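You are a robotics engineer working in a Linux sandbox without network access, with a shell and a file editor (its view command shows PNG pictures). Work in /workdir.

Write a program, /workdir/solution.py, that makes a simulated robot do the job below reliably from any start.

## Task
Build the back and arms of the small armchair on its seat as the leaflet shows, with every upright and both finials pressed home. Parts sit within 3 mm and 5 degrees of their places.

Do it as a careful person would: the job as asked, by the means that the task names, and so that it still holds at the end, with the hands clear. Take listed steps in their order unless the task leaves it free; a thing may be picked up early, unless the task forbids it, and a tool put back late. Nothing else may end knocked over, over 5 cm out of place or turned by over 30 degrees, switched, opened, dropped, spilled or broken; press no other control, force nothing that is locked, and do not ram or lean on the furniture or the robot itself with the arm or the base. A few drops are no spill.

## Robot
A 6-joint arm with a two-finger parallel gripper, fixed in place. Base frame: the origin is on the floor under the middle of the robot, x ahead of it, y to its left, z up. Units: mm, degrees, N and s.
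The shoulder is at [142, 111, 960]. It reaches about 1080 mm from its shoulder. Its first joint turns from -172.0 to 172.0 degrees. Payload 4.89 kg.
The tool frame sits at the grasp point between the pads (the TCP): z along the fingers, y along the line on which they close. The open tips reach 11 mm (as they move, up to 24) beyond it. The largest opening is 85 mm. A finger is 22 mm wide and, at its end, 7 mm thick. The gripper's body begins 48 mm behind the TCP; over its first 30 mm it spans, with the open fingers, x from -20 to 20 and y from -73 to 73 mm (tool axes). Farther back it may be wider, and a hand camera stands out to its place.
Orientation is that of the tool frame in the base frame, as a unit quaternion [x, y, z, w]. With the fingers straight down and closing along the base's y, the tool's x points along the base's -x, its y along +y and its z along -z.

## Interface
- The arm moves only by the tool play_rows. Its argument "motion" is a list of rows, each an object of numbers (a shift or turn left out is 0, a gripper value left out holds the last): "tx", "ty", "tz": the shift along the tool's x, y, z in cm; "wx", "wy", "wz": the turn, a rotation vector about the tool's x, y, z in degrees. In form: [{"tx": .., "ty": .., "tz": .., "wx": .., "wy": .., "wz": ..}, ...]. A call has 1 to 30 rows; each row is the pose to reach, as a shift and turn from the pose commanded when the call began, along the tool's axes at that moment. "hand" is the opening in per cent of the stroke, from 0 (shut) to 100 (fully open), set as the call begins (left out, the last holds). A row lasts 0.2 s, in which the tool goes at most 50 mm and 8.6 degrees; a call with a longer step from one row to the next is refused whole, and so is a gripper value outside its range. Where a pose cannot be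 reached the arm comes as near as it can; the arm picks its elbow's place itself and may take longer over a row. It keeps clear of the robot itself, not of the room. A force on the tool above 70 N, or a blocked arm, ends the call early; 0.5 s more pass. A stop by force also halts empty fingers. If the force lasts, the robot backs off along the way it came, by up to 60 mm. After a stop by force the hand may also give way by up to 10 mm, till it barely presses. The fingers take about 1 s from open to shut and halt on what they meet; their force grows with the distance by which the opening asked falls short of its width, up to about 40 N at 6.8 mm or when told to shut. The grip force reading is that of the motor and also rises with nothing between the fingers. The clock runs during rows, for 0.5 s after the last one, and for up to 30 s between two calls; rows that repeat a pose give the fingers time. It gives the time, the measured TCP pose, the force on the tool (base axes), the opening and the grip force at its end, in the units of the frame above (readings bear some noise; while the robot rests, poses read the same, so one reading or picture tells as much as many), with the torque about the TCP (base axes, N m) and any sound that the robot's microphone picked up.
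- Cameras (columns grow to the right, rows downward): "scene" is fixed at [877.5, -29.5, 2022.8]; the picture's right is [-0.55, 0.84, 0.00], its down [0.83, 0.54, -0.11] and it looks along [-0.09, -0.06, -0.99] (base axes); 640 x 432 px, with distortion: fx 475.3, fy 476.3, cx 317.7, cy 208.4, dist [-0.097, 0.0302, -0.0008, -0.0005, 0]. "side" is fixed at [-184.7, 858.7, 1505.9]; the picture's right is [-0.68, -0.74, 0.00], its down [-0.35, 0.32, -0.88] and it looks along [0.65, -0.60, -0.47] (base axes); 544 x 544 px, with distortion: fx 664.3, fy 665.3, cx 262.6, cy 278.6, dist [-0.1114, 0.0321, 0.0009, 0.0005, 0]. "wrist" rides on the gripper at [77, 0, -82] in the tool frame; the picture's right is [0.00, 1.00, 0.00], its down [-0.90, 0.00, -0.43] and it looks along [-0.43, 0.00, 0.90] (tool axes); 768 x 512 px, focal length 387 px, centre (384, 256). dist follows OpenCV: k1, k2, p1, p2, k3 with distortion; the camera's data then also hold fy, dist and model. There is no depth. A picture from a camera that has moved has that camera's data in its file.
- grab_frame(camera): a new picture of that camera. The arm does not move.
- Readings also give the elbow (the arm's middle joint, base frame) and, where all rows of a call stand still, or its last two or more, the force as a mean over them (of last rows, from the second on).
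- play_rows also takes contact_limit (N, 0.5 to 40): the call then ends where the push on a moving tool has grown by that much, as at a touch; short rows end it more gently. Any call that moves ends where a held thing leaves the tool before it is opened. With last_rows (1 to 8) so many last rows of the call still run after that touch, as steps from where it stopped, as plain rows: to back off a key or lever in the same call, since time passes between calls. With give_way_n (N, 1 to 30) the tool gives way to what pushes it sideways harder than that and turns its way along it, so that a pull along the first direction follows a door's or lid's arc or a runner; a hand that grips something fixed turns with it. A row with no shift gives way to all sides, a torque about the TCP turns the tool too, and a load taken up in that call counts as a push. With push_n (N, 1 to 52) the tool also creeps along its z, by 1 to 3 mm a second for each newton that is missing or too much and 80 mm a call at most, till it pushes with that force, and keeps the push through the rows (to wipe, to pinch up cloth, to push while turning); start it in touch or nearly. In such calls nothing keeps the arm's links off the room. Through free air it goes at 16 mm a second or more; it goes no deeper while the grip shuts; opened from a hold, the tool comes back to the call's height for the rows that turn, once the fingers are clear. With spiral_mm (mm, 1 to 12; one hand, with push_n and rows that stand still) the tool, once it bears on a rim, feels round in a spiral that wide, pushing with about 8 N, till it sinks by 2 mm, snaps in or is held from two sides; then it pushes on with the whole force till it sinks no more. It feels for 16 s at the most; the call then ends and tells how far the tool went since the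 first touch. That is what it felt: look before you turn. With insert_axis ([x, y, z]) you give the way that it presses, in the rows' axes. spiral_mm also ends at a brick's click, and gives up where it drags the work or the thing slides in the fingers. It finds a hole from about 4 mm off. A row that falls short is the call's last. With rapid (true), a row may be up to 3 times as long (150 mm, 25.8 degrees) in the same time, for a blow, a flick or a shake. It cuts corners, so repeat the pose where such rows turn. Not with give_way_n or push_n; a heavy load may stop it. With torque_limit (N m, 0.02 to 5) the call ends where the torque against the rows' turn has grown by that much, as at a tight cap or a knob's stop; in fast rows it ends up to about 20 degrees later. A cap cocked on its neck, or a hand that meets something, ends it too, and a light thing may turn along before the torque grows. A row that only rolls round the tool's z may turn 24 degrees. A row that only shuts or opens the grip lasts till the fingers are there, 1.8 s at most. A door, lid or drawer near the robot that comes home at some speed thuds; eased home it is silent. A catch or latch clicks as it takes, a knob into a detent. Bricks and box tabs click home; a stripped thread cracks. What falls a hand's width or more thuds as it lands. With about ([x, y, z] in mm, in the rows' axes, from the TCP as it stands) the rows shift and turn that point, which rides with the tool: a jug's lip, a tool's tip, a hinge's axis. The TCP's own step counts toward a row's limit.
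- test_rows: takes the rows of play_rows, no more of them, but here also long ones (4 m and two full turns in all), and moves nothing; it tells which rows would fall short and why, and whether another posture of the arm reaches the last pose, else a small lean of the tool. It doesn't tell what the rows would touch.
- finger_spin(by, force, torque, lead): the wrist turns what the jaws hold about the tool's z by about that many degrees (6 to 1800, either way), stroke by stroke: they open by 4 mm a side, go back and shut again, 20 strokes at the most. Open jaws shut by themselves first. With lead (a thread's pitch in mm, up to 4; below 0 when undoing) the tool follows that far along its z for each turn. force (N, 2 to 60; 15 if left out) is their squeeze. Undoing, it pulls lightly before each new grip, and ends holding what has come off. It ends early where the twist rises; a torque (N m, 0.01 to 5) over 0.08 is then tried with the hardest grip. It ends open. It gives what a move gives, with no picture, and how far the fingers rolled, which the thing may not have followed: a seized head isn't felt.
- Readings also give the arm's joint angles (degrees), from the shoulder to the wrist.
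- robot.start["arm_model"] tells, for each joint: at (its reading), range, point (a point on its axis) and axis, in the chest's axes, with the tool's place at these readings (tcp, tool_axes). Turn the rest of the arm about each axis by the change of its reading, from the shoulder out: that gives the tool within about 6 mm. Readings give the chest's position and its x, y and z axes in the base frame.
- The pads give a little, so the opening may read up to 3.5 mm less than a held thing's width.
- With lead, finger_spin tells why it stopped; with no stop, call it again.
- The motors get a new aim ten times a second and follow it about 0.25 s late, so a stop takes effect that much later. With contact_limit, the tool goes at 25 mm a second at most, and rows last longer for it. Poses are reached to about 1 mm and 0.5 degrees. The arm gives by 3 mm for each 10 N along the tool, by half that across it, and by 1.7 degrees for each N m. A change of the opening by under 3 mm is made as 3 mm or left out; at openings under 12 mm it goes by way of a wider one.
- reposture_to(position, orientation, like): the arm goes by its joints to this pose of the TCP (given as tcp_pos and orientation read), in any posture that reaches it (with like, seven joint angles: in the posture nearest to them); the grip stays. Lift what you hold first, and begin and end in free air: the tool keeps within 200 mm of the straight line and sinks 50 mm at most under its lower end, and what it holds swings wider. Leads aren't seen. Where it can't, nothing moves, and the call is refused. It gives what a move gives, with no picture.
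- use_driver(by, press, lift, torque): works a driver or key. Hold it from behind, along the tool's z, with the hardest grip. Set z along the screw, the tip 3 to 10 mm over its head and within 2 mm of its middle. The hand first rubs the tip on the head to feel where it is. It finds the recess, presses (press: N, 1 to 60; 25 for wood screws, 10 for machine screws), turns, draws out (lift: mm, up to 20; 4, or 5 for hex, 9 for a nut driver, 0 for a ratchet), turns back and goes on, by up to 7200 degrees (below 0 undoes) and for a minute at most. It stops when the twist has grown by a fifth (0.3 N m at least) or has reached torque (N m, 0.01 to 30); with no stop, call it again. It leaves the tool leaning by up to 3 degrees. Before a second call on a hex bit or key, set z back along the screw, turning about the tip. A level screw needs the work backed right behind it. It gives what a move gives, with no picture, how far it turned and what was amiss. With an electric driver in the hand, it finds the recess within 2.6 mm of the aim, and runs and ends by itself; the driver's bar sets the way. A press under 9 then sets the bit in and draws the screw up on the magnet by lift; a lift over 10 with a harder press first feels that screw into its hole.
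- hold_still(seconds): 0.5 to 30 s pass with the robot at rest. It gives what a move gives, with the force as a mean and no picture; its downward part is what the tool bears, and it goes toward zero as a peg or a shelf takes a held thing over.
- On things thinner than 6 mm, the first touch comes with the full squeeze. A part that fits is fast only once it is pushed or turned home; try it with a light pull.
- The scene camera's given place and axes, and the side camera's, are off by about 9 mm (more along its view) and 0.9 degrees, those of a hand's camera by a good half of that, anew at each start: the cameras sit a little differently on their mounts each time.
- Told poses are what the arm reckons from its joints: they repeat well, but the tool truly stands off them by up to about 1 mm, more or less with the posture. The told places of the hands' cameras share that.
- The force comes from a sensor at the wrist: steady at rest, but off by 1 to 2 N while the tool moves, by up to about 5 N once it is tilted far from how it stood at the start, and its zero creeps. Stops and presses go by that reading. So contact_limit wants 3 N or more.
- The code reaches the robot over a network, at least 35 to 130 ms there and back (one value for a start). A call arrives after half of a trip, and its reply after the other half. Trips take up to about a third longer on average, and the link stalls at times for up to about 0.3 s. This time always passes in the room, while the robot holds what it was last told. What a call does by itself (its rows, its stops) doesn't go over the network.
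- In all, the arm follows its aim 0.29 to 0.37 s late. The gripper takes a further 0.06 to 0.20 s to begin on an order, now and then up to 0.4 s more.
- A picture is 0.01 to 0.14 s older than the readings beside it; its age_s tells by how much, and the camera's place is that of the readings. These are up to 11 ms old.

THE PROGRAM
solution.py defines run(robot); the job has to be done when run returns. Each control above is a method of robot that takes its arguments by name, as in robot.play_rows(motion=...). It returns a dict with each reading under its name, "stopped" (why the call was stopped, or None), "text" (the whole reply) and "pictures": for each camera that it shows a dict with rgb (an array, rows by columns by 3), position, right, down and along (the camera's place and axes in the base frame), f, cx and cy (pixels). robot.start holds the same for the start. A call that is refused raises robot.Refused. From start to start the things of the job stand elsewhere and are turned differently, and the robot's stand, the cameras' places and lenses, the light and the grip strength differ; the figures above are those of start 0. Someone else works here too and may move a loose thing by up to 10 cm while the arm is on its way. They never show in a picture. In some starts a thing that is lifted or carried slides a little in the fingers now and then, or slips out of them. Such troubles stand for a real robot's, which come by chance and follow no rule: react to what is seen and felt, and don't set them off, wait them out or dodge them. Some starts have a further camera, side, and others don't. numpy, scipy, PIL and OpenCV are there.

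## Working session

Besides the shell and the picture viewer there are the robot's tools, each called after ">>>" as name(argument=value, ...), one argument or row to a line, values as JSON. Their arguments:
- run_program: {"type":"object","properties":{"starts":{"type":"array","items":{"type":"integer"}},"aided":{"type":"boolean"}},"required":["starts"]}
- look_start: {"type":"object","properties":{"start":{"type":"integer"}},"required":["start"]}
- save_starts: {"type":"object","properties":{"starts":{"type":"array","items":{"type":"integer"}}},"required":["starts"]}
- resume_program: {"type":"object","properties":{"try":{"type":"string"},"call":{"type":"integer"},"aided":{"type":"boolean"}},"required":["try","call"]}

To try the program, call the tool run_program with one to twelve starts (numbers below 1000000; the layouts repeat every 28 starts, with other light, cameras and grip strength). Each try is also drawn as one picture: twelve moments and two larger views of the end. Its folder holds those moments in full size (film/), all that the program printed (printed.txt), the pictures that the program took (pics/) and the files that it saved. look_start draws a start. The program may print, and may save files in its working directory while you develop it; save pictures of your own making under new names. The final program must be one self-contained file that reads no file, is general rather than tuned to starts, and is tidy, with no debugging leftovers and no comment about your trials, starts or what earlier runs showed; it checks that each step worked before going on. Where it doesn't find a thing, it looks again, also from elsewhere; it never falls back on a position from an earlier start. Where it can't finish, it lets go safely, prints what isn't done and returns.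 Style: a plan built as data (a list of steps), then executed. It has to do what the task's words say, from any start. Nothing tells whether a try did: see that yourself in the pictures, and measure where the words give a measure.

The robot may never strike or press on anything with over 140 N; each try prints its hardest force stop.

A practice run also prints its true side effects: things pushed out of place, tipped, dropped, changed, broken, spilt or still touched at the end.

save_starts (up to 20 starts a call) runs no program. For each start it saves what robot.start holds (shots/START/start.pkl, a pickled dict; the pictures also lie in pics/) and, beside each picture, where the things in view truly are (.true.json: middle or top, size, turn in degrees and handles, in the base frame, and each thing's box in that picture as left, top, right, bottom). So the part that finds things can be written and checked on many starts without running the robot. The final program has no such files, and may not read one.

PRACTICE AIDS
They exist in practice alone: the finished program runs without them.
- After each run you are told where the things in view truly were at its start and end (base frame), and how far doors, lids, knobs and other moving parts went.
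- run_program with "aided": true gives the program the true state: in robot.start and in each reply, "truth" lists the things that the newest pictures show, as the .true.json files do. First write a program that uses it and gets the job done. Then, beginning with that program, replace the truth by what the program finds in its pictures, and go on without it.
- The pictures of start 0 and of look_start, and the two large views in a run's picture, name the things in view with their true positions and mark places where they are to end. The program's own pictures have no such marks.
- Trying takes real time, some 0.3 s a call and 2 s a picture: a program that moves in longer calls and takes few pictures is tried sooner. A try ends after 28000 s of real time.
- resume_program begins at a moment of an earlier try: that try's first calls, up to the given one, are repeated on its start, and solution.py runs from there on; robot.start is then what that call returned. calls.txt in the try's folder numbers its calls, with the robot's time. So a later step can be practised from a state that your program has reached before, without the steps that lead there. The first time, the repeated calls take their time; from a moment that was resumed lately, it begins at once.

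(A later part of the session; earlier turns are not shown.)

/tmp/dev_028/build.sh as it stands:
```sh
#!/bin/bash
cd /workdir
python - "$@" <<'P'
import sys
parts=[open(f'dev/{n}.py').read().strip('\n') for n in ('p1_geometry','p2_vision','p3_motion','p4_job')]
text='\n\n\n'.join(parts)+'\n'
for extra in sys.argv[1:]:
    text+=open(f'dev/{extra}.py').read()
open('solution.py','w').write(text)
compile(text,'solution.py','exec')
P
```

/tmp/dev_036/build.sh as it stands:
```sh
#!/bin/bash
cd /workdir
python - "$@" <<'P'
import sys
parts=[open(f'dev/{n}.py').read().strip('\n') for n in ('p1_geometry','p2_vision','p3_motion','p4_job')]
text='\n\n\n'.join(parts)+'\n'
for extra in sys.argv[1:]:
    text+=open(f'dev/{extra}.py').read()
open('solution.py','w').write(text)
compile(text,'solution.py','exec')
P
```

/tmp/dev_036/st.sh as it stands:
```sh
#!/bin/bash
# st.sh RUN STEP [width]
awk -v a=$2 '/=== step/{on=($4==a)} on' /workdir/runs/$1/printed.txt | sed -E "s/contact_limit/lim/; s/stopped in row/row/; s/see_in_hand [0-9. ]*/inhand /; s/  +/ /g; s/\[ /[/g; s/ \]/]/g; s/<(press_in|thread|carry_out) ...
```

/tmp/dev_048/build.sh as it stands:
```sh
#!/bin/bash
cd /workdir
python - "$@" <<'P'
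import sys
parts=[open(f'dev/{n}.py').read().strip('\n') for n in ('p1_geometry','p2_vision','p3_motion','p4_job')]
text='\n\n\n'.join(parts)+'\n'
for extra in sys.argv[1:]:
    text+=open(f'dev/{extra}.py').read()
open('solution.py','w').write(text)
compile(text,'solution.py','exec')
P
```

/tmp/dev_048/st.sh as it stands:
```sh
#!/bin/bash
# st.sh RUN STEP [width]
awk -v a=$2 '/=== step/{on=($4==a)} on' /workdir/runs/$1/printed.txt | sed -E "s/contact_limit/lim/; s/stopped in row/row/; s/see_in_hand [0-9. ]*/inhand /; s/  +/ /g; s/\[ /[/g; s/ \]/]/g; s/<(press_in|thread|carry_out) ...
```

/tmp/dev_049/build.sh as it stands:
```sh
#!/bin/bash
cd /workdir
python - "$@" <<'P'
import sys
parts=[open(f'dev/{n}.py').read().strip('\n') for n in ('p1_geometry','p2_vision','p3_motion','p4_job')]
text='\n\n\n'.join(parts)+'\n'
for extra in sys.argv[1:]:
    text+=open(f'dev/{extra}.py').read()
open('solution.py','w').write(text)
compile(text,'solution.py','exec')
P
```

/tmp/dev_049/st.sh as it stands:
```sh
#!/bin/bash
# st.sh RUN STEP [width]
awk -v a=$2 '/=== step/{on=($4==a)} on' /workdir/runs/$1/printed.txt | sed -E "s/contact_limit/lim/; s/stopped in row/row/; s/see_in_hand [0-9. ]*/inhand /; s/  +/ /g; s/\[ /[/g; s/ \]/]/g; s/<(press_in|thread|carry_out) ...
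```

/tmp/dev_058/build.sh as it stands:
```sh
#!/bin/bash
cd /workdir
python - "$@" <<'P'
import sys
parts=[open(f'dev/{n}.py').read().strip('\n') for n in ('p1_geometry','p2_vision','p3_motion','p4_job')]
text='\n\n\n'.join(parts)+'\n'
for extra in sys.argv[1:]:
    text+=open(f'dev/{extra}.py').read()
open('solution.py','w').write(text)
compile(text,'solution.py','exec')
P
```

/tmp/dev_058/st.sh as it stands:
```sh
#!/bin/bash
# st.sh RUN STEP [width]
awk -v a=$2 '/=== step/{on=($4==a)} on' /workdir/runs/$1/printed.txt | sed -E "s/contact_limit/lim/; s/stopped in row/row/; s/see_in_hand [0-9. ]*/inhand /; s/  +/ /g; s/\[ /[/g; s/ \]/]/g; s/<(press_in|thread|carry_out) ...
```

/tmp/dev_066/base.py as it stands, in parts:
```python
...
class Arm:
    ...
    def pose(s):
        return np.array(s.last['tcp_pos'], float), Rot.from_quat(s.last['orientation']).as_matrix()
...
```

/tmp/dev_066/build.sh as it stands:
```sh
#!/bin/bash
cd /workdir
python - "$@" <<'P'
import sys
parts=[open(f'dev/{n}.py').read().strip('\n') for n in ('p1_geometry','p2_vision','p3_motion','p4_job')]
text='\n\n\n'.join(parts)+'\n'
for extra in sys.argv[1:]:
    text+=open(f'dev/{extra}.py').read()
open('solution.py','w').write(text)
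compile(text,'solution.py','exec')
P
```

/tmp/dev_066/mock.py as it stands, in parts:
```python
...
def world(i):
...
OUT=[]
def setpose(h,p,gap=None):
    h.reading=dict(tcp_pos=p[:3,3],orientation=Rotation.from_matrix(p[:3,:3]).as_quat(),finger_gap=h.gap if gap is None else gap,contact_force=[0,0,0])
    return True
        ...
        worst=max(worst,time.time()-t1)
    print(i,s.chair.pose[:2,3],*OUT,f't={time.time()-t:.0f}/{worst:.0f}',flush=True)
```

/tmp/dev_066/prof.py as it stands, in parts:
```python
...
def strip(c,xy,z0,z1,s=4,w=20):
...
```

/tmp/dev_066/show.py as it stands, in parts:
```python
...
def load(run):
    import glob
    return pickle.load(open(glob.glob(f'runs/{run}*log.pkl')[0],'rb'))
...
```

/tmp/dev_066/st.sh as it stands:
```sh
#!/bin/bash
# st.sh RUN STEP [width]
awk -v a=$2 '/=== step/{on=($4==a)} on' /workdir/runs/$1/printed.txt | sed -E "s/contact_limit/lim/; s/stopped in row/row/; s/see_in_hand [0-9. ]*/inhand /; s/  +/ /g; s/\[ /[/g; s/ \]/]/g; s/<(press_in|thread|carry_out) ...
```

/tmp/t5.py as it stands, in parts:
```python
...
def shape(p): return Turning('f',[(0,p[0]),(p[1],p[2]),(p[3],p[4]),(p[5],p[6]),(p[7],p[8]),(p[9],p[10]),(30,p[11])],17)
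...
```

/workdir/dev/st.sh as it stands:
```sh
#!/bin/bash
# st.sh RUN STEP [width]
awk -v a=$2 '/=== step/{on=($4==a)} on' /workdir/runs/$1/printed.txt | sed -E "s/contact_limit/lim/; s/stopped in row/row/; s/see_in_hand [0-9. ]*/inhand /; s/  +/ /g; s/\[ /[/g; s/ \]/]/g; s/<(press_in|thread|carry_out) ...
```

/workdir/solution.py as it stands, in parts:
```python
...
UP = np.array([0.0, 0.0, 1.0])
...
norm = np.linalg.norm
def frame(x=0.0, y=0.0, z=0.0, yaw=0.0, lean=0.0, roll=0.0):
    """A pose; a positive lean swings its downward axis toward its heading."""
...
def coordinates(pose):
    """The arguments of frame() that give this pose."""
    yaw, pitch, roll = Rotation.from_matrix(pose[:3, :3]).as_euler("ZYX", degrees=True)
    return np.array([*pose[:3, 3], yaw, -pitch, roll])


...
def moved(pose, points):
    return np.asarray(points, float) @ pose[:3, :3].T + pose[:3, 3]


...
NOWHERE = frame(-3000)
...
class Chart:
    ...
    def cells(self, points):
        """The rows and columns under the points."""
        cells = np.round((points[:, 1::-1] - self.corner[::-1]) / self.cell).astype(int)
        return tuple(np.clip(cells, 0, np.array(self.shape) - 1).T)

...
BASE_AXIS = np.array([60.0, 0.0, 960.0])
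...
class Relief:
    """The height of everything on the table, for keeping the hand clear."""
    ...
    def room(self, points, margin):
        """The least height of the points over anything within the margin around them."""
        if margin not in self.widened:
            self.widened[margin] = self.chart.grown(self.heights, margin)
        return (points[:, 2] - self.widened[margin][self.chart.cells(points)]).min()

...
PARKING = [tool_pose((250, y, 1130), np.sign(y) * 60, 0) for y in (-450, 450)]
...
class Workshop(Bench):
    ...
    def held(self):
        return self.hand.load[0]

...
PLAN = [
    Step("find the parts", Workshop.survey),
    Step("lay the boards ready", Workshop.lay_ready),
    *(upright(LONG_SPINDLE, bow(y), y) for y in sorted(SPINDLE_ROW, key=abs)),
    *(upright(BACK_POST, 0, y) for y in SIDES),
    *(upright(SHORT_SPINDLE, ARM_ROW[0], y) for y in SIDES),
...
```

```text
.                                                                                                                                                                                                                                                                                                                                                                                                                                                                                                                                                                                                                                                                                                                            
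calls 990 real 1962 cpu 102

start 154: the program ran to its end; ended at 1876 s after 990 calls; force stops 0; side effects: none; picture: runs/067_start154/film.png
truly, at the start (base frame, mm): chair arm middle [745.0, -457.0, 749.0], turned -92.0 degrees; chair arm middle [802.0, -543.0, 749.0], turned -84.0 degrees; curved crest rail middle [797.0, 378.0, 761.0], turned 180.0 degrees; back post middle [906.0, 158.0, 883.0], turned -123.0 degrees; back post middle [876.0, 111.0, 883.0], turned -123.0 degrees; long spindle middle [859.0, 188.0, 863.0], turned -123.0 degrees; long spindle middle [829.0, 141.0, 863.0], turned -123.0 degrees; long spindle middle [812.0, 218.0, 863.0], turned -123.0 degrees; long spindle middle [782.0, 171.0, 863.0], turned -123.0 degrees; long spindle middle [750.0, 225.0, 863.0], turned -123.0 degrees; arm stump middle [767.0, -320.0, 814.0], turned -84.0 degrees; arm stump middle [773.0, -375.0, 814.0], turned -84.0 degrees; short spindle middle [711.0, -326.0, 814.0], turned -84.0 degrees; short spindle middle [718.0, -381.0, 814.0], turned -84.0 degrees; ball finial middle [656.0, -332.0, 791.0], turned -84.0 degrees; ball finial middle [662.0, -388.0, 791.0], turned -84.0 degrees
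truly, at the end (base frame, mm): chair arm middle [708.0, -220.0, 876.0], turned -90.0 degrees; chair arm middle [709.0, 20.0, 876.0], turned -90.0 degrees; curved crest rail middle [805.0, -100.0, 983.0], turned -90.0 degrees; back post middle [798.0, 20.0, 882.0], turned -167.0 degrees; back post middle [798.0, -220.0, 882.0], turned -143.0 degrees; long spindle middle [813.0, -24.0, 861.0], turned 167.0 degrees; long spindle middle [821.0, -62.0, 861.0], turned 158.0 degrees; long spindle middle [813.0, -176.0, 861.0], turned -96.0 degrees; long spindle middle [821.0, -138.0, 861.0], turned -100.0 degrees; long spindle middle [824.0, -100.0, 861.0], turned -147.0 degrees; arm stump middle [632.0, -220.0, 812.0], turned -96.0 degrees; arm stump middle [632.0, 20.0, 812.0], turned -104.0 degrees; short spindle middle [715.0, -220.0, 812.0], turned -75.0 degrees; short spindle middle [715.0, 20.0, 812.0], turned -50.0 degrees; ball finial middle [798.0, -220.0, 1020.0], turned -96.0 degrees; ball finial middle [798.0, 20.0, 1020.0], turned -58.0 degrees
                                                                                                                                                                                                                                                                                                                                                                             
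.                                                                                                                                                                                                                                                                                                                                                                                                                                                                                                                                                                                                                                                                                                                            
.                                                                                                                                                                                                                                                                                                                                                                                                                                                                                                                                                                                                                                                                                                                            
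.                                                                                                                                                                                                                                                                                                                                                                                                                                                                                                                                                                                                                                                                                                                            
calls 990 real 2133 cpu 149

start 155: the program ran to its end; ended at 1728 s after 947 calls; force stops 0; side effects: none; picture: runs/067_start155/film.png
truly, at the start (base frame, mm): chair arm middle [832.0, -347.0, 749.0], turned -84.0 degrees; chair arm middle [762.0, -455.0, 749.0], turned -103.0 degrees; curved crest rail middle [790.0, 433.0, 761.0], turned 4.0 degrees; back post middle [946.0, 284.0, 883.0], turned -86.0 degrees; back post middle [951.0, 228.0, 883.0], turned -86.0 degrees; long spindle middle [891.0, 279.0, 863.0], turned -86.0 degrees; long spindle middle [895.0, 224.0, 863.0], turned -86.0 degrees; long spindle middle [835.0, 275.0, 863.0], turned -86.0 degrees; long spindle middle [839.0, 220.0, 863.0], turned -86.0 degrees; long spindle middle [781.0, 243.0, 863.0], turned -86.0 degrees; arm stump middle [786.0, -217.0, 814.0], turned -92.0 degrees; arm stump middle [784.0, -273.0, 814.0], turned -92.0 degrees; short spindle middle [730.0, -216.0, 814.0], turned -92.0 degrees; short spindle middle [728.0, -272.0, 814.0], turned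 -92.0 degrees; ball finial middle [674.0, -214.0, 791.0], turned -92.0 degrees; ball finial middle [672.0, -270.0, 791.0], turned -92.0 degrees
truly, at the end (base frame, mm): chair arm middle [758.0, 120.0, 877.0], turned -90.0 degrees; chair arm middle [758.0, -120.0, 876.0], turned -90.0 degrees; curved crest rail middle [855.0, 0.0, 983.0], turned -90.0 degrees; back post middle [848.0, 119.0, 882.0], turned -140.0 degrees; back post middle [847.0, -121.0, 882.0], turned -114.0 degrees; long spindle middle [863.0, 75.0, 861.0], turned -169.0 degrees; long spindle middle [863.0, -77.0, 861.0], turned -102.0 degrees; long spindle middle [871.0, 37.0, 861.0], turned -173.0 degrees; long spindle middle [871.0, -39.0, 861.0], turned -50.0 degrees; long spindle middle [873.0, -1.0, 861.0], turned -106.0 degrees; arm stump middle [681.0, -120.0, 812.0], turned -86.0 degrees; arm stump middle [682.0, 120.0, 812.0], turned -93.0 degrees; short spindle middle [764.0, -120.0, 812.0], turned -84.0 degrees; short spindle middle [765.0, 120.0, 813.0], turned -64.0 degrees; ball finial middle [847.0, -121.0, 1020.0], turned -76.0 degrees; ball finial middle [848.0, 119.0, 1020.0], turned -62.0 degrees
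                                                                                                                                                                                                                                                                                                                                                                              
.                                                                                                                                                                                                                                                                                                                                                                                                                                                                                                                                                                                                                                                                                                                            
.                                                                                                                                                                                                                                                                                                                                                                                                                                                                                                                                                                                                                                                                                                                            
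.                                                                                                                                                                                                                                                                                                                                                                                                                                                                                                                                                                                                                                                                                                                            
calls 947 real 2000 cpu 81

start 156: the program ran to its end; ended at 1874 s after 1033 calls; force stops 0; side effects: none; picture: runs/067_start156/film.png
truly, at the start (base frame, mm): chair arm middle [866.0, -533.0, 749.0], turned -88.0 degrees; chair arm middle [747.0, -677.0, 749.0], turned -39.0 degrees; curved crest rail middle [814.0, 292.0, 761.0], turned -176.0 degrees; back post middle [899.0, 128.0, 883.0], turned -94.0 degrees; back post middle [895.0, 72.0, 883.0], turned -94.0 degrees; long spindle middle [843.0, 133.0, 863.0], turned -94.0 degrees; long spindle middle [839.0, 77.0, 863.0], turned -94.0 degrees; long spindle middle [787.0, 137.0, 863.0], turned -94.0 degrees; long spindle middle [783.0, 81.0, 863.0], turned -94.0 degrees; long spindle middle [729.0, 113.0, 863.0], turned -94.0 degrees; arm stump middle [813.0, -352.0, 814.0], turned -70.0 degrees; arm stump middle [832.0, -405.0, 814.0], turned -70.0 degrees; short spindle middle [760.0, -372.0, 814.0], turned -70.0 degrees; short spindle middle [780.0, -424.0, 814.0], turned -70.0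 degrees; ball finial middle [708.0, -391.0, 791.0], turned -70.0 degrees; ball finial middle [727.0, -444.0, 791.0], turned -70.0 degrees
truly, at the end (base frame, mm): chair arm middle [809.0, -29.0, 876.0], turned -90.0 degrees; chair arm middle [809.0, -270.0, 876.0], turned -90.0 degrees; curved crest rail middle [905.0, -149.0, 983.0], turned -90.0 degrees; back post middle [898.0, -29.0, 882.0], turned -131.0 degrees; back post middle [898.0, -270.0, 882.0], turned -117.0 degrees; long spindle middle [913.0, -73.0, 861.0], turned -149.0 degrees; long spindle middle [914.0, -225.0, 861.0], turned -101.0 degrees; long spindle middle [921.0, -111.0, 861.0], turned -112.0 degrees; long spindle middle [921.0, -187.0, 861.0], turned -93.0 degrees; long spindle middle [924.0, -149.0, 861.0], turned -114.0 degrees; arm stump middle [732.0, -270.0, 812.0], turned -76.0 degrees; arm stump middle [732.0, -30.0, 812.0], turned -46.0 degrees; short spindle middle [815.0, -270.0, 812.0], turned -61.0 degrees; short spindle middle [815.0, -30.0, 812.0], turned -42.0 degrees; ball finial middle [898.0, -270.0, 1020.0], turned -62.0 degrees; ball finial middle [898.0, -30.0, 1020.0], turned -39.0 degrees
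                                                                                                                                                                                                                                                                                                                                                                             
.                                                                                                                                                                                                                                                                                                                                                                                                                                                                                                                                                                                                                                                                                                                            
.                                                                                                                                                                                                                                                                                                                                                                                                                                                                                                                                                                                                                                                                                                                            
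.                                                                                                                                                                                                                                                                                                                                                                                                                                                                                                                                                                                                                                                                                                                            
calls 1033 real 2210 cpu 97

start 157: the program ran to its end; ended at 1753 s after 990 calls; force stops 0; side effects: none; picture: runs/067_start157/film.png
truly, at the start (base frame, mm): chair arm middle [709.0, -457.0, 749.0], turned -90.0 degrees; chair arm middle [790.0, -599.0, 749.0], turned -84.0 degrees; curved crest rail middle [848.0, 400.0, 761.0], turned 47.0 degrees; back post middle [903.0, 196.0, 883.0], turned -88.0 degrees; back post middle [905.0, 140.0, 883.0], turned -88.0 degrees; long spindle middle [847.0, 194.0, 863.0], turned -88.0 degrees; long spindle middle [849.0, 138.0, 863.0], turned -88.0 degrees; long spindle middle [791.0, 192.0, 863.0], turned -88.0 degrees; long spindle middle [793.0, 136.0, 863.0], turned -88.0 degrees; long spindle middle [736.0, 162.0, 863.0], turned -88.0 degrees; arm stump middle [853.0, -327.0, 814.0], turned -88.0 degrees; arm stump middle [855.0, -382.0, 814.0], turned -88.0 degrees; short spindle middle [797.0, -328.0, 814.0], turned -88.0 degrees; short spindle middle [799.0, -384.0, 814.0], turned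 -88.0 degrees; ball finial middle [741.0, -330.0, 791.0], turned -88.0 degrees; ball finial middle [743.0, -386.0, 791.0], turned -88.0 degrees
truly, at the end (base frame, mm): chair arm middle [759.0, -220.0, 876.0], turned -90.0 degrees; chair arm middle [759.0, 20.0, 876.0], turned -90.0 degrees; curved crest rail middle [855.0, -100.0, 983.0], turned -90.0 degrees; back post middle [848.0, 19.0, 882.0], turned -140.0 degrees; back post middle [848.0, -221.0, 882.0], turned -114.0 degrees; long spindle middle [864.0, -24.0, 861.0], turned -164.0 degrees; long spindle middle [863.0, -176.0, 861.0], turned -53.0 degrees; long spindle middle [871.0, -62.0, 861.0], turned -162.0 degrees; long spindle middle [871.0, -138.0, 861.0], turned -96.0 degrees; long spindle middle [874.0, -100.0, 861.0], turned -109.0 degrees; arm stump middle [682.0, -220.0, 812.0], turned -86.0 degrees; arm stump middle [682.0, 20.0, 812.0], turned -101.0 degrees; short spindle middle [765.0, -220.0, 812.0], turned -83.0 degrees; short spindle middle [765.0, 20.0, 812.0], turned -59.0 degrees; ball finial middle [848.0, -221.0, 1020.0], turned -100.0 degrees; ball finial middle [848.0, 19.0, 1020.0], turned -52.0 degrees
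                                                                                                                                                                                                                                                                                                                                                                              
.                                                                                                                                                                                                                                                                                                                                                                                                                                                                                                                                                                                                                                                                                                                            
.                                                                                                                                                                                                                                                                                                                                                                                                                                                                                                                                                                                                                                                                                                                            
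.                                                                                                                                                                                                                                                                                                                                                                                                                                                                                                                                                                                                                                                                                                                            
calls 990 real 2045 cpu 92

start 158: the program ran to its end; ended at 1762 s after 942 calls; force stops 0; side effects: none; picture: runs/067_start158/film.png
truly, at the start (base frame, mm): chair arm middle [785.0, -386.0, 749.0], turned -90.0 degrees; chair arm middle [746.0, -522.0, 749.0], turned 98.0 degrees; curved crest rail middle [693.0, 464.0, 761.0], turned 157.0 degrees; back post middle [773.0, 286.0, 883.0], turned -86.0 degrees; back post middle [777.0, 231.0, 883.0], turned -86.0 degrees; long spindle middle [717.0, 282.0, 863.0], turned -86.0 degrees; long spindle middle [721.0, 227.0, 863.0], turned -86.0 degrees; long spindle middle [661.0, 278.0, 863.0], turned -86.0 degrees; long spindle middle [665.0, 223.0, 863.0], turned -86.0 degrees; long spindle middle [607.0, 246.0, 863.0], turned -86.0 degrees; arm stump middle [733.0, -229.0, 814.0], turned -89.0 degrees; arm stump middle [734.0, -285.0, 814.0], turned -89.0 degrees; short spindle middle [677.0, -229.0, 814.0], turned -89.0 degrees; short spindle middle [678.0, -285.0, 814.0], turned -89.0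 degrees; ball finial middle [621.0, -230.0, 791.0], turned -89.0 degrees; ball finial middle [622.0, -286.0, 791.0], turned -89.0 degrees
truly, at the end (base frame, mm): chair arm middle [708.0, -120.0, 876.0], turned -90.0 degrees; chair arm middle [710.0, 120.0, 876.0], turned -90.0 degrees; curved crest rail middle [805.0, -1.0, 983.0], turned -90.0 degrees; back post middle [799.0, 119.0, 882.0], turned -141.0 degrees; back post middle [797.0, -121.0, 882.0], turned -114.0 degrees; long spindle middle [814.0, 75.0, 861.0], turned -151.0 degrees; long spindle middle [813.0, -77.0, 861.0], turned -106.0 degrees; long spindle middle [822.0, 37.0, 861.0], turned -117.0 degrees; long spindle middle [821.0, -39.0, 861.0], turned -99.0 degrees; long spindle middle [824.0, -1.0, 861.0], turned -110.0 degrees; arm stump middle [631.0, -120.0, 812.0], turned -84.0 degrees; arm stump middle [633.0, 120.0, 812.0], turned -33.0 degrees; short spindle middle [714.0, -120.0, 812.0], turned -81.0 degrees; short spindle middle [716.0, 120.0, 812.0], turned -55.0 degrees; ball finial middle [797.0, -121.0, 1020.0], turned -53.0 degrees; ball finial middle [799.0, 119.0, 1020.0], turned -53.0 degrees
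                                                                                                                                                                                                                                                                                                                                                                             
.                                                                                                                                                                                                                                                                                                                                                                                                                                                                                                                                                                                                                                                                                                                            
.                                                                                                                                                                                                                                                                                                                                                                                                                                                                                                                                                                                                                                                                                                                            
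.                                                                                                                                                                                                                                                                                                                                                                                                                                                                                                                                                                                                                                                                                                                            
calls 942 real 2061 cpu 155

start 159: the program ran to its end; ended at 1613 s after 934 calls; force stops 0; side effects: none; picture: runs/067_start159/film.png
truly, at the start (base frame, mm): chair arm middle [816.0, -372.0, 749.0], turned -92.0 degrees; chair arm middle [930.0, -463.0, 749.0], turned -91.0 degrees; curved crest rail middle [808.0, 427.0, 761.0], turned -170.0 degrees; back post middle [884.0, 295.0, 883.0], turned -88.0 degrees; back post middle [886.0, 239.0, 883.0], turned -88.0 degrees; long spindle middle [828.0, 294.0, 863.0], turned -88.0 degrees; long spindle middle [830.0, 238.0, 863.0], turned -88.0 degrees; long spindle middle [772.0, 292.0, 863.0], turned -88.0 degrees; long spindle middle [774.0, 236.0, 863.0], turned -88.0 degrees; long spindle middle [717.0, 263.0, 863.0], turned -88.0 degrees; arm stump middle [800.0, -245.0, 814.0], turned -96.0 degrees; arm stump middle [795.0, -301.0, 814.0], turned -96.0 degrees; short spindle middle [745.0, -239.0, 814.0], turned -96.0 degrees; short spindle middle [739.0, -295.0, 814.0], turned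 -96.0 degrees; ball finial middle [689.0, -233.0, 791.0], turned -96.0 degrees; ball finial middle [683.0, -289.0, 791.0], turned -96.0 degrees
truly, at the end (base frame, mm): chair arm middle [759.0, -120.0, 876.0], turned -90.0 degrees; chair arm middle [759.0, 120.0, 876.0], turned -90.0 degrees; curved crest rail middle [855.0, 0.0, 983.0], turned -90.0 degrees; back post middle [847.0, 120.0, 882.0], turned -133.0 degrees; back post middle [847.0, -120.0, 882.0], turned -113.0 degrees; long spindle middle [863.0, 76.0, 861.0], turned -163.0 degrees; long spindle middle [863.0, -76.0, 861.0], turned -105.0 degrees; long spindle middle [871.0, 38.0, 861.0], turned -117.0 degrees; long spindle middle [871.0, -38.0, 861.0], turned -49.0 degrees; long spindle middle [873.0, 0.0, 861.0], turned -110.0 degrees; arm stump middle [682.0, -120.0, 812.0], turned -87.0 degrees; arm stump middle [681.0, 120.0, 812.0], turned -93.0 degrees; short spindle middle [765.0, -120.0, 812.0], turned -86.0 degrees; short spindle middle [764.0, 120.0, 812.0], turned -63.0 degrees; ball finial middle [847.0, -120.0, 1020.0], turned -18.0 degrees; ball finial middle [847.0, 120.0, 1020.0], turned -48.0 degrees
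                                                                                                                                                                                                                                                                                                                                                                              
.                                                                                                                                                                                                                                                                                                                                                                                                                                                                                                                                                                                                                                                                                                                            
.                                                                                                                                                                                                                                                                                                                                                                                                                                                                                                                                                                                                                                                                                                                            
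.                                                                                                                                                                                                                                                                                                                                                                                                                                                                                                                                                                                                                                                                                                                            
calls 934 real 1777 cpu 71

start 160: the program ran to its end; ended at 1806 s after 963 calls; force stops 0; side effects: none; picture: runs/067_start160/film.png
truly, at the start (base frame, mm): chair arm middle [711.0, -374.0, 749.0], turned -91.0 degrees; chair arm middle [651.0, -531.0, 749.0], turned -14.0 degrees; curved crest rail middle [659.0, 469.0, 761.0], turned 27.0 degrees; back post middle [748.0, 279.0, 883.0], turned -87.0 degrees; back post middle [751.0, 223.0, 883.0], turned -87.0 degrees; long spindle middle [692.0, 276.0, 863.0], turned -87.0 degrees; long spindle middle [695.0, 220.0, 863.0], turned -87.0 degrees; long spindle middle [637.0, 274.0, 863.0], turned -87.0 degrees; long spindle middle [639.0, 218.0, 863.0], turned -87.0 degrees; long spindle middle [582.0, 243.0, 863.0], turned -87.0 degrees; arm stump middle [771.0, -216.0, 814.0], turned -78.0 degrees; arm stump middle [782.0, -271.0, 814.0], turned -78.0 degrees; short spindle middle [716.0, -227.0, 814.0], turned -78.0 degrees; short spindle middle [728.0, -282.0, 814.0], turned -78.0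 degrees; ball finial middle [661.0, -239.0, 791.0], turned -78.0 degrees; ball finial middle [673.0, -294.0, 791.0], turned -78.0 degrees
truly, at the end (base frame, mm): chair arm middle [659.0, -120.0, 877.0], turned -90.0 degrees; chair arm middle [658.0, 120.0, 876.0], turned -90.0 degrees; curved crest rail middle [755.0, 0.0, 983.0], turned -90.0 degrees; back post middle [748.0, 120.0, 882.0], turned -144.0 degrees; back post middle [748.0, -120.0, 882.0], turned -116.0 degrees; long spindle middle [763.0, 76.0, 861.0], turned -159.0 degrees; long spindle middle [763.0, -76.0, 861.0], turned -58.0 degrees; long spindle middle [771.0, 38.0, 861.0], turned -115.0 degrees; long spindle middle [771.0, -38.0, 861.0], turned -46.0 degrees; long spindle middle [774.0, 0.0, 861.0], turned -111.0 degrees; arm stump middle [582.0, -120.0, 813.0], turned -105.0 degrees; arm stump middle [582.0, 120.0, 812.0], turned -110.0 degrees; short spindle middle [665.0, -120.0, 813.0], turned -70.0 degrees; short spindle middle [665.0, 120.0, 812.0], turned -43.0 degrees; ball finial middle [748.0, -120.0, 1020.0], turned -71.0 degrees; ball finial middle [748.0, 120.0, 1020.0], turned -40.0 degrees
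                                                                                                                                                                                                                                                                                                                                                                             
.                                                                                                                                                                                                                                                                                                                                                                                                                                                                                                                                                                                                                                                                                                                            
.                                                                                                                                                                                                                                                                                                                                                                                                                                                                                                                                                                                                                                                                                                                            
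.                                                                                                                                                                                                                                                                                                                                                                                                                                                                                                                                                                                                                                                                                                                            
calls 963 real 2001 cpu 152
```

```bash
cd /workdir; python dev/steps.py '067_*' | cut -c1-260; grep -h "Stopped\|Traceback" runs/067_*/printed.txt | cut -c1-170; for r in runs/06[67]_*; do echo -n "$(grep -c 'snap' $r/printed.txt) "; done; echo; python - <<'E'
import re,glob
# steps that ended without a snap being heard, and the hardest push
for f in sorted(glob.glob('runs/06[67]_*/printed.txt')):
    t=open(f).read(); parts=re.split(r'=== step ',t)[1:]
    miss=[p.split()[0] for p in parts if ' press ' in p.split('\n')[0] and 'snap' not in p]
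    F=[max(abs(float(x)) for x in m.split()) for m in re.findall(r' F \[([^\]]*)\]',t)]
    print(f[5:-12],miss,max(F),end=' | ')
E
```

```text
067_start149 ..|2:14 14 14 14 3*...............
067_start150 ..............|14:slid(-4,2°) ok...
067_start151 ...|3:15 13 4*.|5:slid(-0,-5°) TO 12*.......|13:ok L0|14:DRAG DRAG DRAG DRAG DRAG DRAG ok|15:PUT PUT ok..
067_start152 ...|3:14 13 5*..............
067_start153 ....|4:TO 11*......|11:14 13 14 13 15 16 15 14 13 14 14 16 13 5*......
067_start154 ..|2:TO 10*|3:<[115] re is no free way for the hand> PUT 5*.|5:14 14 5*.....|11:HOP[618] 4*...|15:<[842] hand was stopped> ok..
067_start155 ...|3:13 13 5*...|7:HOP[379] TO 11*.|9:13 2*|10:14 14 14* -1.......
067_start156 .|1:PUT PUT..|4:HOP[226] 4*...|8:HOP[486] slid(-52,1°) TO 10*....|13:DRAG DRAG ok....
067_start157 ..........|10:14 13 11*....|15:<[838] crest rail isn't where it was> ok..
067_start158 ......|6:TO 13 5*.|8:slid(-6,-4°) TO 5*...|12:TO 11*|13:L141 L98 L53 L9 L1|14:L141 L97 L52 L9 L1|15:<[794] crest rail isn't where it was> ok..
067_start159 ..................
067_start160 .......|7:TO 5*....|12:13 2*|13:ok L1|14:<[748] chair arm isn't where it was> <[750] chair arm isn't where it was> ok|15:(-0.3,1.5 s0.83) ok..
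13 13 13 13 13 13 13 13 13 13 13 13 13 13 13 13 13 13 13 13 13 13 13 13 
066_start137 [] 17.8 | 066_start138 [] 15.2 | 066_start139 [] 29.1 | 066_start140 [] 17.5 | 066_start141 [] 15.0 | 066_start142 [] 15.9 | 066_start143 [] 15.1 | 066_start144 [] 21.7 | 066_start145 [] 23.2 | 066_start146 [] 28.5 | 066_start147 [] 22.2 | 066_start148 [] 17.2 | 067_start149 [] 16.3 | 067_start150 [] 14.2 | 067_start151 [] 18.5 | 067_start152 [] 16.6 | 067_start153 [] 18.0 | 067_start154 [] 17.9 | 067_start155 [] 15.3 | 067_start156 [] 14.6 | 067_start157 [] 17.1 | 067_start158 [] 16.4 | 067_start159 [] 17.6 | 067_start160 [] 17.4 | 
```

```bash
cd /workdir && dev/st.sh 067_start153 11 150 | grep -v "shift<enter\|relax\|press<" | head -60; echo; dev/st.sh 067_start154 3 150 | head -24
```

```text
[575] === step 11 press in arm stump t=960
[577] fit#42 locate 0.93 0.91 short rack moved [0. 0. 0. 0. 0. -0.] share 0.93 yaw 7.2 
[578] set_gap<grasp<take hand: 40.0 [730.1 -241.5 1023.] F [-1.1 -1.1 0.] M0.19 gap 33.9 0.1 
[580] fit#43 confirm arm stump moved [0.2 0.7 0. 0. 0. -0.] share 0.92 yaw -13.7 
[584] set_gap<grasp<take hand: 0.0 [876.6 -198.9 816.2] F [-0.2 -3.9 0.9] M0.33 gap 21.1 36.5 
[585] shift<lift<take lim: 6 [877. -198.8 860.8] F [-0.5 -3.7 -0.2] M0.32 gap 21.1 37.0 
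[586] fit#44 inhand arm stump moved [-1. 0.5 0. 0. 0.7 -0.] share 0.83 yaw -13.7 
[609] fit#45 inhand arm stump moved [-0. 0. -0. -0. -0.1 0.] share 0.92 yaw -6.4 
[609] joint [0.7 -0.1]
[613] shift<feel_down<_feel2 lim: 5 [674.7 -69.9 828.5] F [-0.9 -3.8 0.6] M0.33 gap 21.1 36.4 row 10: touch 
[613] left 14.4
[614] shift<feel_down<_feel2 lim: 9 [674. -69.3 827.5] F [-0.4 -3.3 0.9] M0.30 gap 21.1 37.0 row 5: touch 
[614] left 13.4
[617] fit#46 inhand arm stump moved [-0.2 -0.2 0. -0.1 -1. -0.] share 0.95 yaw -6.4 
[617] joint [0.6 -0.1]
[621] shift<feel_down<_feel2 lim: 5 [676.3 -69.1 828.6] F [-1.7 -3.6 0.5] M0.29 gap 21.1 36.8 row 11: touch 
[621] left 14.4
[622] shift<feel_down<_feel2 lim: 9 [675.4 -69.4 827.3] F [-0.9 -4.1 -0.1] M0.30 gap 21.1 36.4 row 5: touch 
[622] left 13.1
[625] shift<feel_down<_feel2 lim: 5 [677.3 -70. 829.4] F [-0.8 -3.4 -0.2] M0.30 gap 21.1 36.9 row 4: touch 
[625] left 15.2
[628] shift<feel_down<_feel2 lim: 5 [677.5 -67.7 830.2] F [-1. -3.6 0.6] M0.31 gap 21.1 36.1 row 6: touch 
[628] left 16.0
[631] shift<feel_down<_feel2 lim: 5 [674.6 -67.8 829.3] F [-0.3 -3.7 0.6] M0.27 gap 21.1 37.1 row 7: touch 
[631] left 15.1
[634] shift<feel_down<_feel2 lim: 5 [673.5 -69.5 828.7] F [-0.4 -3.1 2.1] M0.34 gap 21.1 36.9 row 9: touch 
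[634] left 14.5
[635] shift<feel_down<_feel2 lim: 9 [673.9 -69.3 827.5] F [-1.1 -3.2 1.1] M0.30 gap 21.1 36.3 row 6: touch 
[635] left 13.4
[638] shift<feel_down<_feel2 lim: 5 [674. -70.8 828.5] F [-0.5 -3.3 0.4] M0.33 gap 21.1 36.6 row 5: touch 
[638] left 14.4
[639] shift<feel_down<_feel2 lim: 9 [673.7 -70.7 827.6] F [-0.7 -3.2 1.1] M0.35 gap 21.1 37.0 row 5: touch 
[639] left 13.5
[642] shift<feel_down<_feel2 lim: 5 [675.5 -71.7 829.9] F [-1.2 -2.8 0.3] M0.28 gap 21.1 36.6 row 5: touch 
[642] left 15.7
[646] fit#47 inhand arm stump moved [-0.7 0.4 -0. 0.1 -0.3 -0.] share 0.97 yaw -6.3 
[646] joint [0.1 0.1]
[649] shift<feel_down<_feel2 lim: 5 [675.9 -69.9 827.5] F [-0.3 -3.2 0.3] M0.30 gap 21.1 37.0 row 13: touch 
[649] left 13.2
[650] shift<feel_down<_feel2 lim: 9 [676.1 -70.1 824.5] F [-3.2 -3.5 4.6] M0.38 gap 21.1 36.9 
[651] shift<feel_down<_feel2 lim: 9 [676. -70. 819.4] F [-1.3 -3.6 1.8] M0.36 gap 21.1 36.7 row 7: touch 
[651] left 5.1
[652] shift<press [676.2 -70. 819.4] F [-3.9 -3.1 6.] M0.35 gap 21.1 36.3 
[653] shift<press [676.7 -69.9 819.3] F [-3.1 -2.7 12.3] M0.37 gap 21.6 36.8 
[654] shift<press [676.8 -69.9 818.8] F [-1.4 -2.6 14.7] M0.32 gap 21.6 36.7 
[655] shift<press [676.3 -69.7 817.6] F [-2.3 -2.3 18.] M0.43 gap 21.6 36.1 
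[656] shift<press [676.1 -69.9 813.8] F [-2.5 -2.7 16.1] M0.42 gap 21.1 37.2 snap 
[658] set_gap<let_go hand: 40.0 [676.4 -69.9 813.1] F [-1.4 -3.3 1.2] M0.31 gap 33.9 0.1 

[102] === step 3 press in long spindle t=215
[104] fit#10 locate 0.78 0.78 tall rack moved [-0.2 -0.1 0. 0. 0. -0.] share 0.78 yaw -32.7 
[105] set_gap<grasp<take hand: 31.8 [766.5 92.4 1022.5] F [1.1 0.9 0.3] M0.22 gap 26.8 0.0 
[111] fit#11 confirm long spindle moved [-0.2 0.3 0. 0. 0. 0.] share 0.85 yaw 13.3 
[113] set_gap<grasp<take hand: 0.0 [775.1 169.3 815.6] F [3.3 0.2 0.7] M0.40 gap 14.0 25.2 
[114] shift<lift<take lim: 6 [774.5 169.4 860.6] F [3.2 -0.1 -0.6] M0.37 gap 14.0 25.0 
[115] fit#12 inhand long spindle moved [-0.6 0.5 -0.7 0.1 -0.9 -0.] share 0.98 yaw 13.5 
[115] TROUBLE there is no free way for the hand in way_to<carry<enter
[116] set_gap<free_hand hand: 0.0 [774.5 169.4 860.6] F [3.2 -0.2 -0.8] M0.36 gap 14.0 24.9 
[117] fit#13 inhand long spindle moved [-0.1 -0. 0. -0. 0. 0.] share 0.92 yaw 13.5 
[118] shift<lift<set_back lim: 6 [774.4 169.2 884.5] F [3. -0.5 -0.5] M0.32 gap 14.0 24.3 
[125] shift<put_down<set_back lim: 6 [592.3 154.2 764.] F [1.8 -0.4 0.5] M0.19 gap 14.0 24.6 row 26: touch 
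[126] set_gap<let_go<put_down hand: 31.8 [592.3 154.2 764.] F [1. -0.2 -0.1] M0.13 gap 27.2 0.1 
[131] find tall rack [816. 176. 740. -32. -0. 0.] 0.86 
[131] find short rack [711.9 -356.1 740. 6. -0. 0.] 0.93 
[131] find chair arm [889.6 -538.6 740. 6. -0. 0.] 0.91 
[131] find chair arm [830.1 -463.1 740. -2. -0. 0.] 0.87 
[131] find crest rail [799.8 376. 740. -90. -0. 0.] 0.78 
[137] pinpoint True False [1.0, 0.98, 0.99] [598.8 199.4 746.6] 
[138] set_gap<grasp<take hand: 30.6 [560.6 192.7 989.5] F [0.9 0.6 0.] M0.17 gap 27.2 0.1 
[141] fit#14 confirm long spindle moved [-0. 0.8 0.4 -0. -0. 0.] share 0.94 yaw -99.2 
[144] set_gap<grasp<take hand: 0.0 [591. 154.3 766.8] F [0.8 -0.5 -0.1] M0.16 gap 14.4 24.8 
[145] shift<lift<take lim: 6 [590.5 154.1 811.3] F [0.7 -0.7 -1.6] M0.12 gap 14.4 24.4 
[146] fit#15 inhand long spindle moved [0.7 0.8 0. 0.2 -0.7 0.] share 0.98 yaw -104.7 
```

```bash
cd /workdir && python - <<'E'
import pickle,glob,json,numpy as np
rows=[]
for f in glob.glob('shots/*/start.pkl'):
    d=pickle.load(open(f,'rb'))
    k=[k for k in d if 'chest' in k and 'pos' in k][0]
    am=d['arm_model']
    z=[x['centre'][2] for g in glob.glob(f.replace('start.pkl','pics/*.true.json')) for x in json.load(open(g))['things'] if x['name']=='chair arm']
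    j=am['joints'] if isinstance(am,dict) and 'joints' in am else am
    rows.append([*d[k],*j[0]['point'],np.mean(z) if z else 749,*d['tcp_pos']])
rows=np.array(rows); np.set_printoptions(suppress=True,precision=1,linewidth=200); print(len(rows)); print(rows.min(0)); print(rows.max(0))
E
dev/build.sh && python - <<'E'
import ast,re,collections
src=open('/workdir/solution.py').read(); t=ast.parse(src)
words=collections.Counter(re.findall(r'[A-Za-z_]\w*',src))
names=set()
for n in ast.walk(t):
    if isinstance(n,(ast.FunctionDef,ast.ClassDef)): names.add(n.name)
    if isinstance(n,ast.Name) and isinstance(n.ctx,ast.Store): names.add(n.id)
    if isinstance(n,ast.Attribute) and isinstance(n.ctx,ast.Store): names.add(n.attr)
    if isinstance(n,ast.alias): names.add(n.asname or n.name)
    if isinstance(n,ast.arg): names.add(n.arg)
print('once:',[n for n in names if words[n]<2])
for f in ast.walk(t):
    if isinstance(f,ast.FunctionDef):
        st={n.id for n in ast.walk(f) if isinstance(n,ast.Name) and isinstance(n.ctx,ast.Store)}|{a.arg for a in f.args.args}
        ld={n.id for n in ast.walk(f) if isinstance(n,ast.Name) and isinstance(n.ctx,ast.Load)}
        u=st-ld-{'_','self','cls'}
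        if u: print(f.name,u)
print(len(src.splitlines()),max(map(len,src.splitlines())), 'open(' in src, 'truth' in src, src.count('print('))
print([l.strip() for l in src.splitlines() if '#' in l and '-----' not in l])
E
```

```text
once: ['run']
1889 120 False False 2
["# What each rack holds, as (shape, x, y, z) in the rack's frame.", "# The seat's frame lies on the table midway between the posts, x toward the back.", 'red = np.where(red > 250, np.maximum(red, 0.96 * green ** 2 / blue), red)  # as it was before glare cut it off', 'x = np.zeros(7)  # the last unknown is how far blur pushes all edges outward', 'elif shape is CHAIR_ARM:  # near enough to its front end for the camera to see that', '# How far a held part may be off in the fingers, as shifts and turns about the pads: while it sits firmly and after', '# a slip; then the pitches and the level shifts that a slip may leave it at.', 'if step.slack <= left < step.depth - 1:  # on the chamfer, which guides it in']Traceback (most recent call last):
  File "<stdin>", line 9, in <module>
KeyError: 0
```

```bash
cd /workdir && python - <<'E'
import pickle,glob,json,numpy as np
rows=[]
for f in glob.glob('shots/*/start.pkl'):
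    d=pickle.load(open(f,'rb'))
    k=[k for k in d if 'chest' in k and 'pos' in k][0]
    am=d['arm_model']
    z=[x['centre'][2] for g in glob.glob(f.replace('start.pkl','pics/*.true.json')) for x in json.load(open(g))['things'] if x['name']=='chair arm']
    rows.append([*d[k],np.mean(z) if z else 749,*d['tcp_pos']])
print(str(am)[:500])
rows=np.array(rows); np.set_printoptions(suppress=True,precision=1,linewidth=200); print(len(rows)); print(rows.min(0)); print(rows.max(0))
E
```

```text
{'at': [31.9, 6.68, 0.0, 101.79, 108.4, 89.96, 31.92], 'range': [[-170.0, 170.0], [-95.0, 112.0], [0.0, 0.0], [2.0, 164.0], [-66.0, 273.0], [-170.0, 170.0], [-175.0, 175.0]], 'point': [[60.0, 0.0, 0.0], [-12.9, 117.2, 0.0], [-12.9, 117.2, 0.0], [98.3, 32.1, 422.1], [413.9, 228.5, 297.9], [346.8, 336.4, 297.9], [431.6, 389.2, 197.8]], 'axis': [[0.0, 0.0, 1.0], [-0.5284, 0.849, 0.0], [0.0, 0.0, 0.0], [-0.5284, 0.849, 0.0], [0.5284, -0.849, 0.0], [-0.849, -0.5284, 0.0013], [-0.0015, -0.0001, -1.0]]
148
[  -0.3   -0.2  959.8  749.   290.5 -484.5 1015.7]
[   0.2    0.3  960.3  749.   642.6  405.1 1125.6]
```

```bash
cd /workdir && cat > dev/mock2.py <<'E'
"""planning only, on layouts mixed from the saved ones"""
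__name__='x'
exec(open('dev/mock.py').read())
import copy
W={}
def get(i):
    if i not in W: W[i]=world(i)
    return W[i]
def clear(s):
    things=[s.chair,*s.racks,s.leaflet,*s.loose]
    for t in (*s.racks,*s.loose):
        pts=moved(t.pose,t.shape.points)
        if Relief(740,[o for o in things if o is not t]).room(pts*[1,1,0]+740*UP,4)<-1: return False
        chart,top=s.table_top
        if not top[chart.cells(pts)].all(): return False
        c=moved(t.pose,t.shape.centre)
        if norm(c[:2]-BASE_AXIS[:2])>(1065 if t in s.loose else 900): return False
    return True
for seed in map(int,sys.argv[1:]):
    rng=np.random.default_rng(seed); a=int(rng.integers(28)); s=world(a)
    while True:
        src=[get(int(k)) for k in rng.integers(28,size=3)]
        def put(t,o,w):
            d=(s.chair.pose-w.chair.pose)[:2,3]*[rng.uniform(0,1),1]+rng.uniform(-15,15,2)
            c=moved(o.pose,o.shape.centre)*[1,1,0]
            t.pose=frame(*d)@frame(*c,rng.uniform(-10,10))@frame(*-c)@o.pose
        put(s.racks[0],src[0].racks[0],src[0]); put(s.loose[2],src[1].loose[2],src[1])
        put(s.racks[1],src[2].racks[1],src[2]); put(s.loose[0],src[2].loose[0],src[2]); put(s.loose[1],src[2].loose[1],src[2])
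        if clear(s): break
    desc=[np.r_[moved(t.pose,t.shape.centre)[:2],coordinates(t.pose)[3]].round().astype(int).tolist() for t in (*s.racks,*s.loose)]
    t=time.time(); setpose(s.hand,PARKING[0]); OUT.clear()
    for step in PLAN[1:]:
        try: step.action(s,step)
        except Trouble as e:
            import traceback
            OUT.append(f'<{PLAN.index(step)} {step.name}: {e} {[f.name for f in traceback.extract_tb(e.__traceback__)][1:]}>')
            if s.hand.load: s.held.put(step.place if step.shape else NOWHERE,s.chair)
            setpose(s.hand,PARKING[0])
    print(seed,a,s.chair.pose[:2,3],desc,*OUT,f't={time.time()-t:.0f}',flush=True)
E
dev/build.sh && cp solution.py /tmp/final_068.py && nproc && (nohup nice python dev/mock2.py $(seq 0 79) > /tmp/mock2.txt 2>&1 &) ; sleep 45; cut -c1-300 /tmp/mock2.txt
```

```text
2
0 23 [745. -50.] [[801, 225, 10], [722, -303, -14], [671, -410, 1], [743, -516, -4], [772, 427, -81]] 12/12 12/9 12/12 12/6 12/12 12/9 12/12 12/12 12/12 9/12 12/12 12(-115,0,-0,0)/12 v9 v49 12(-115,0,-0,0)/12 v9 v49 12(0,90,-0,0)/9 v10 v50 12(30)/12 12(30)/12 t=12
```

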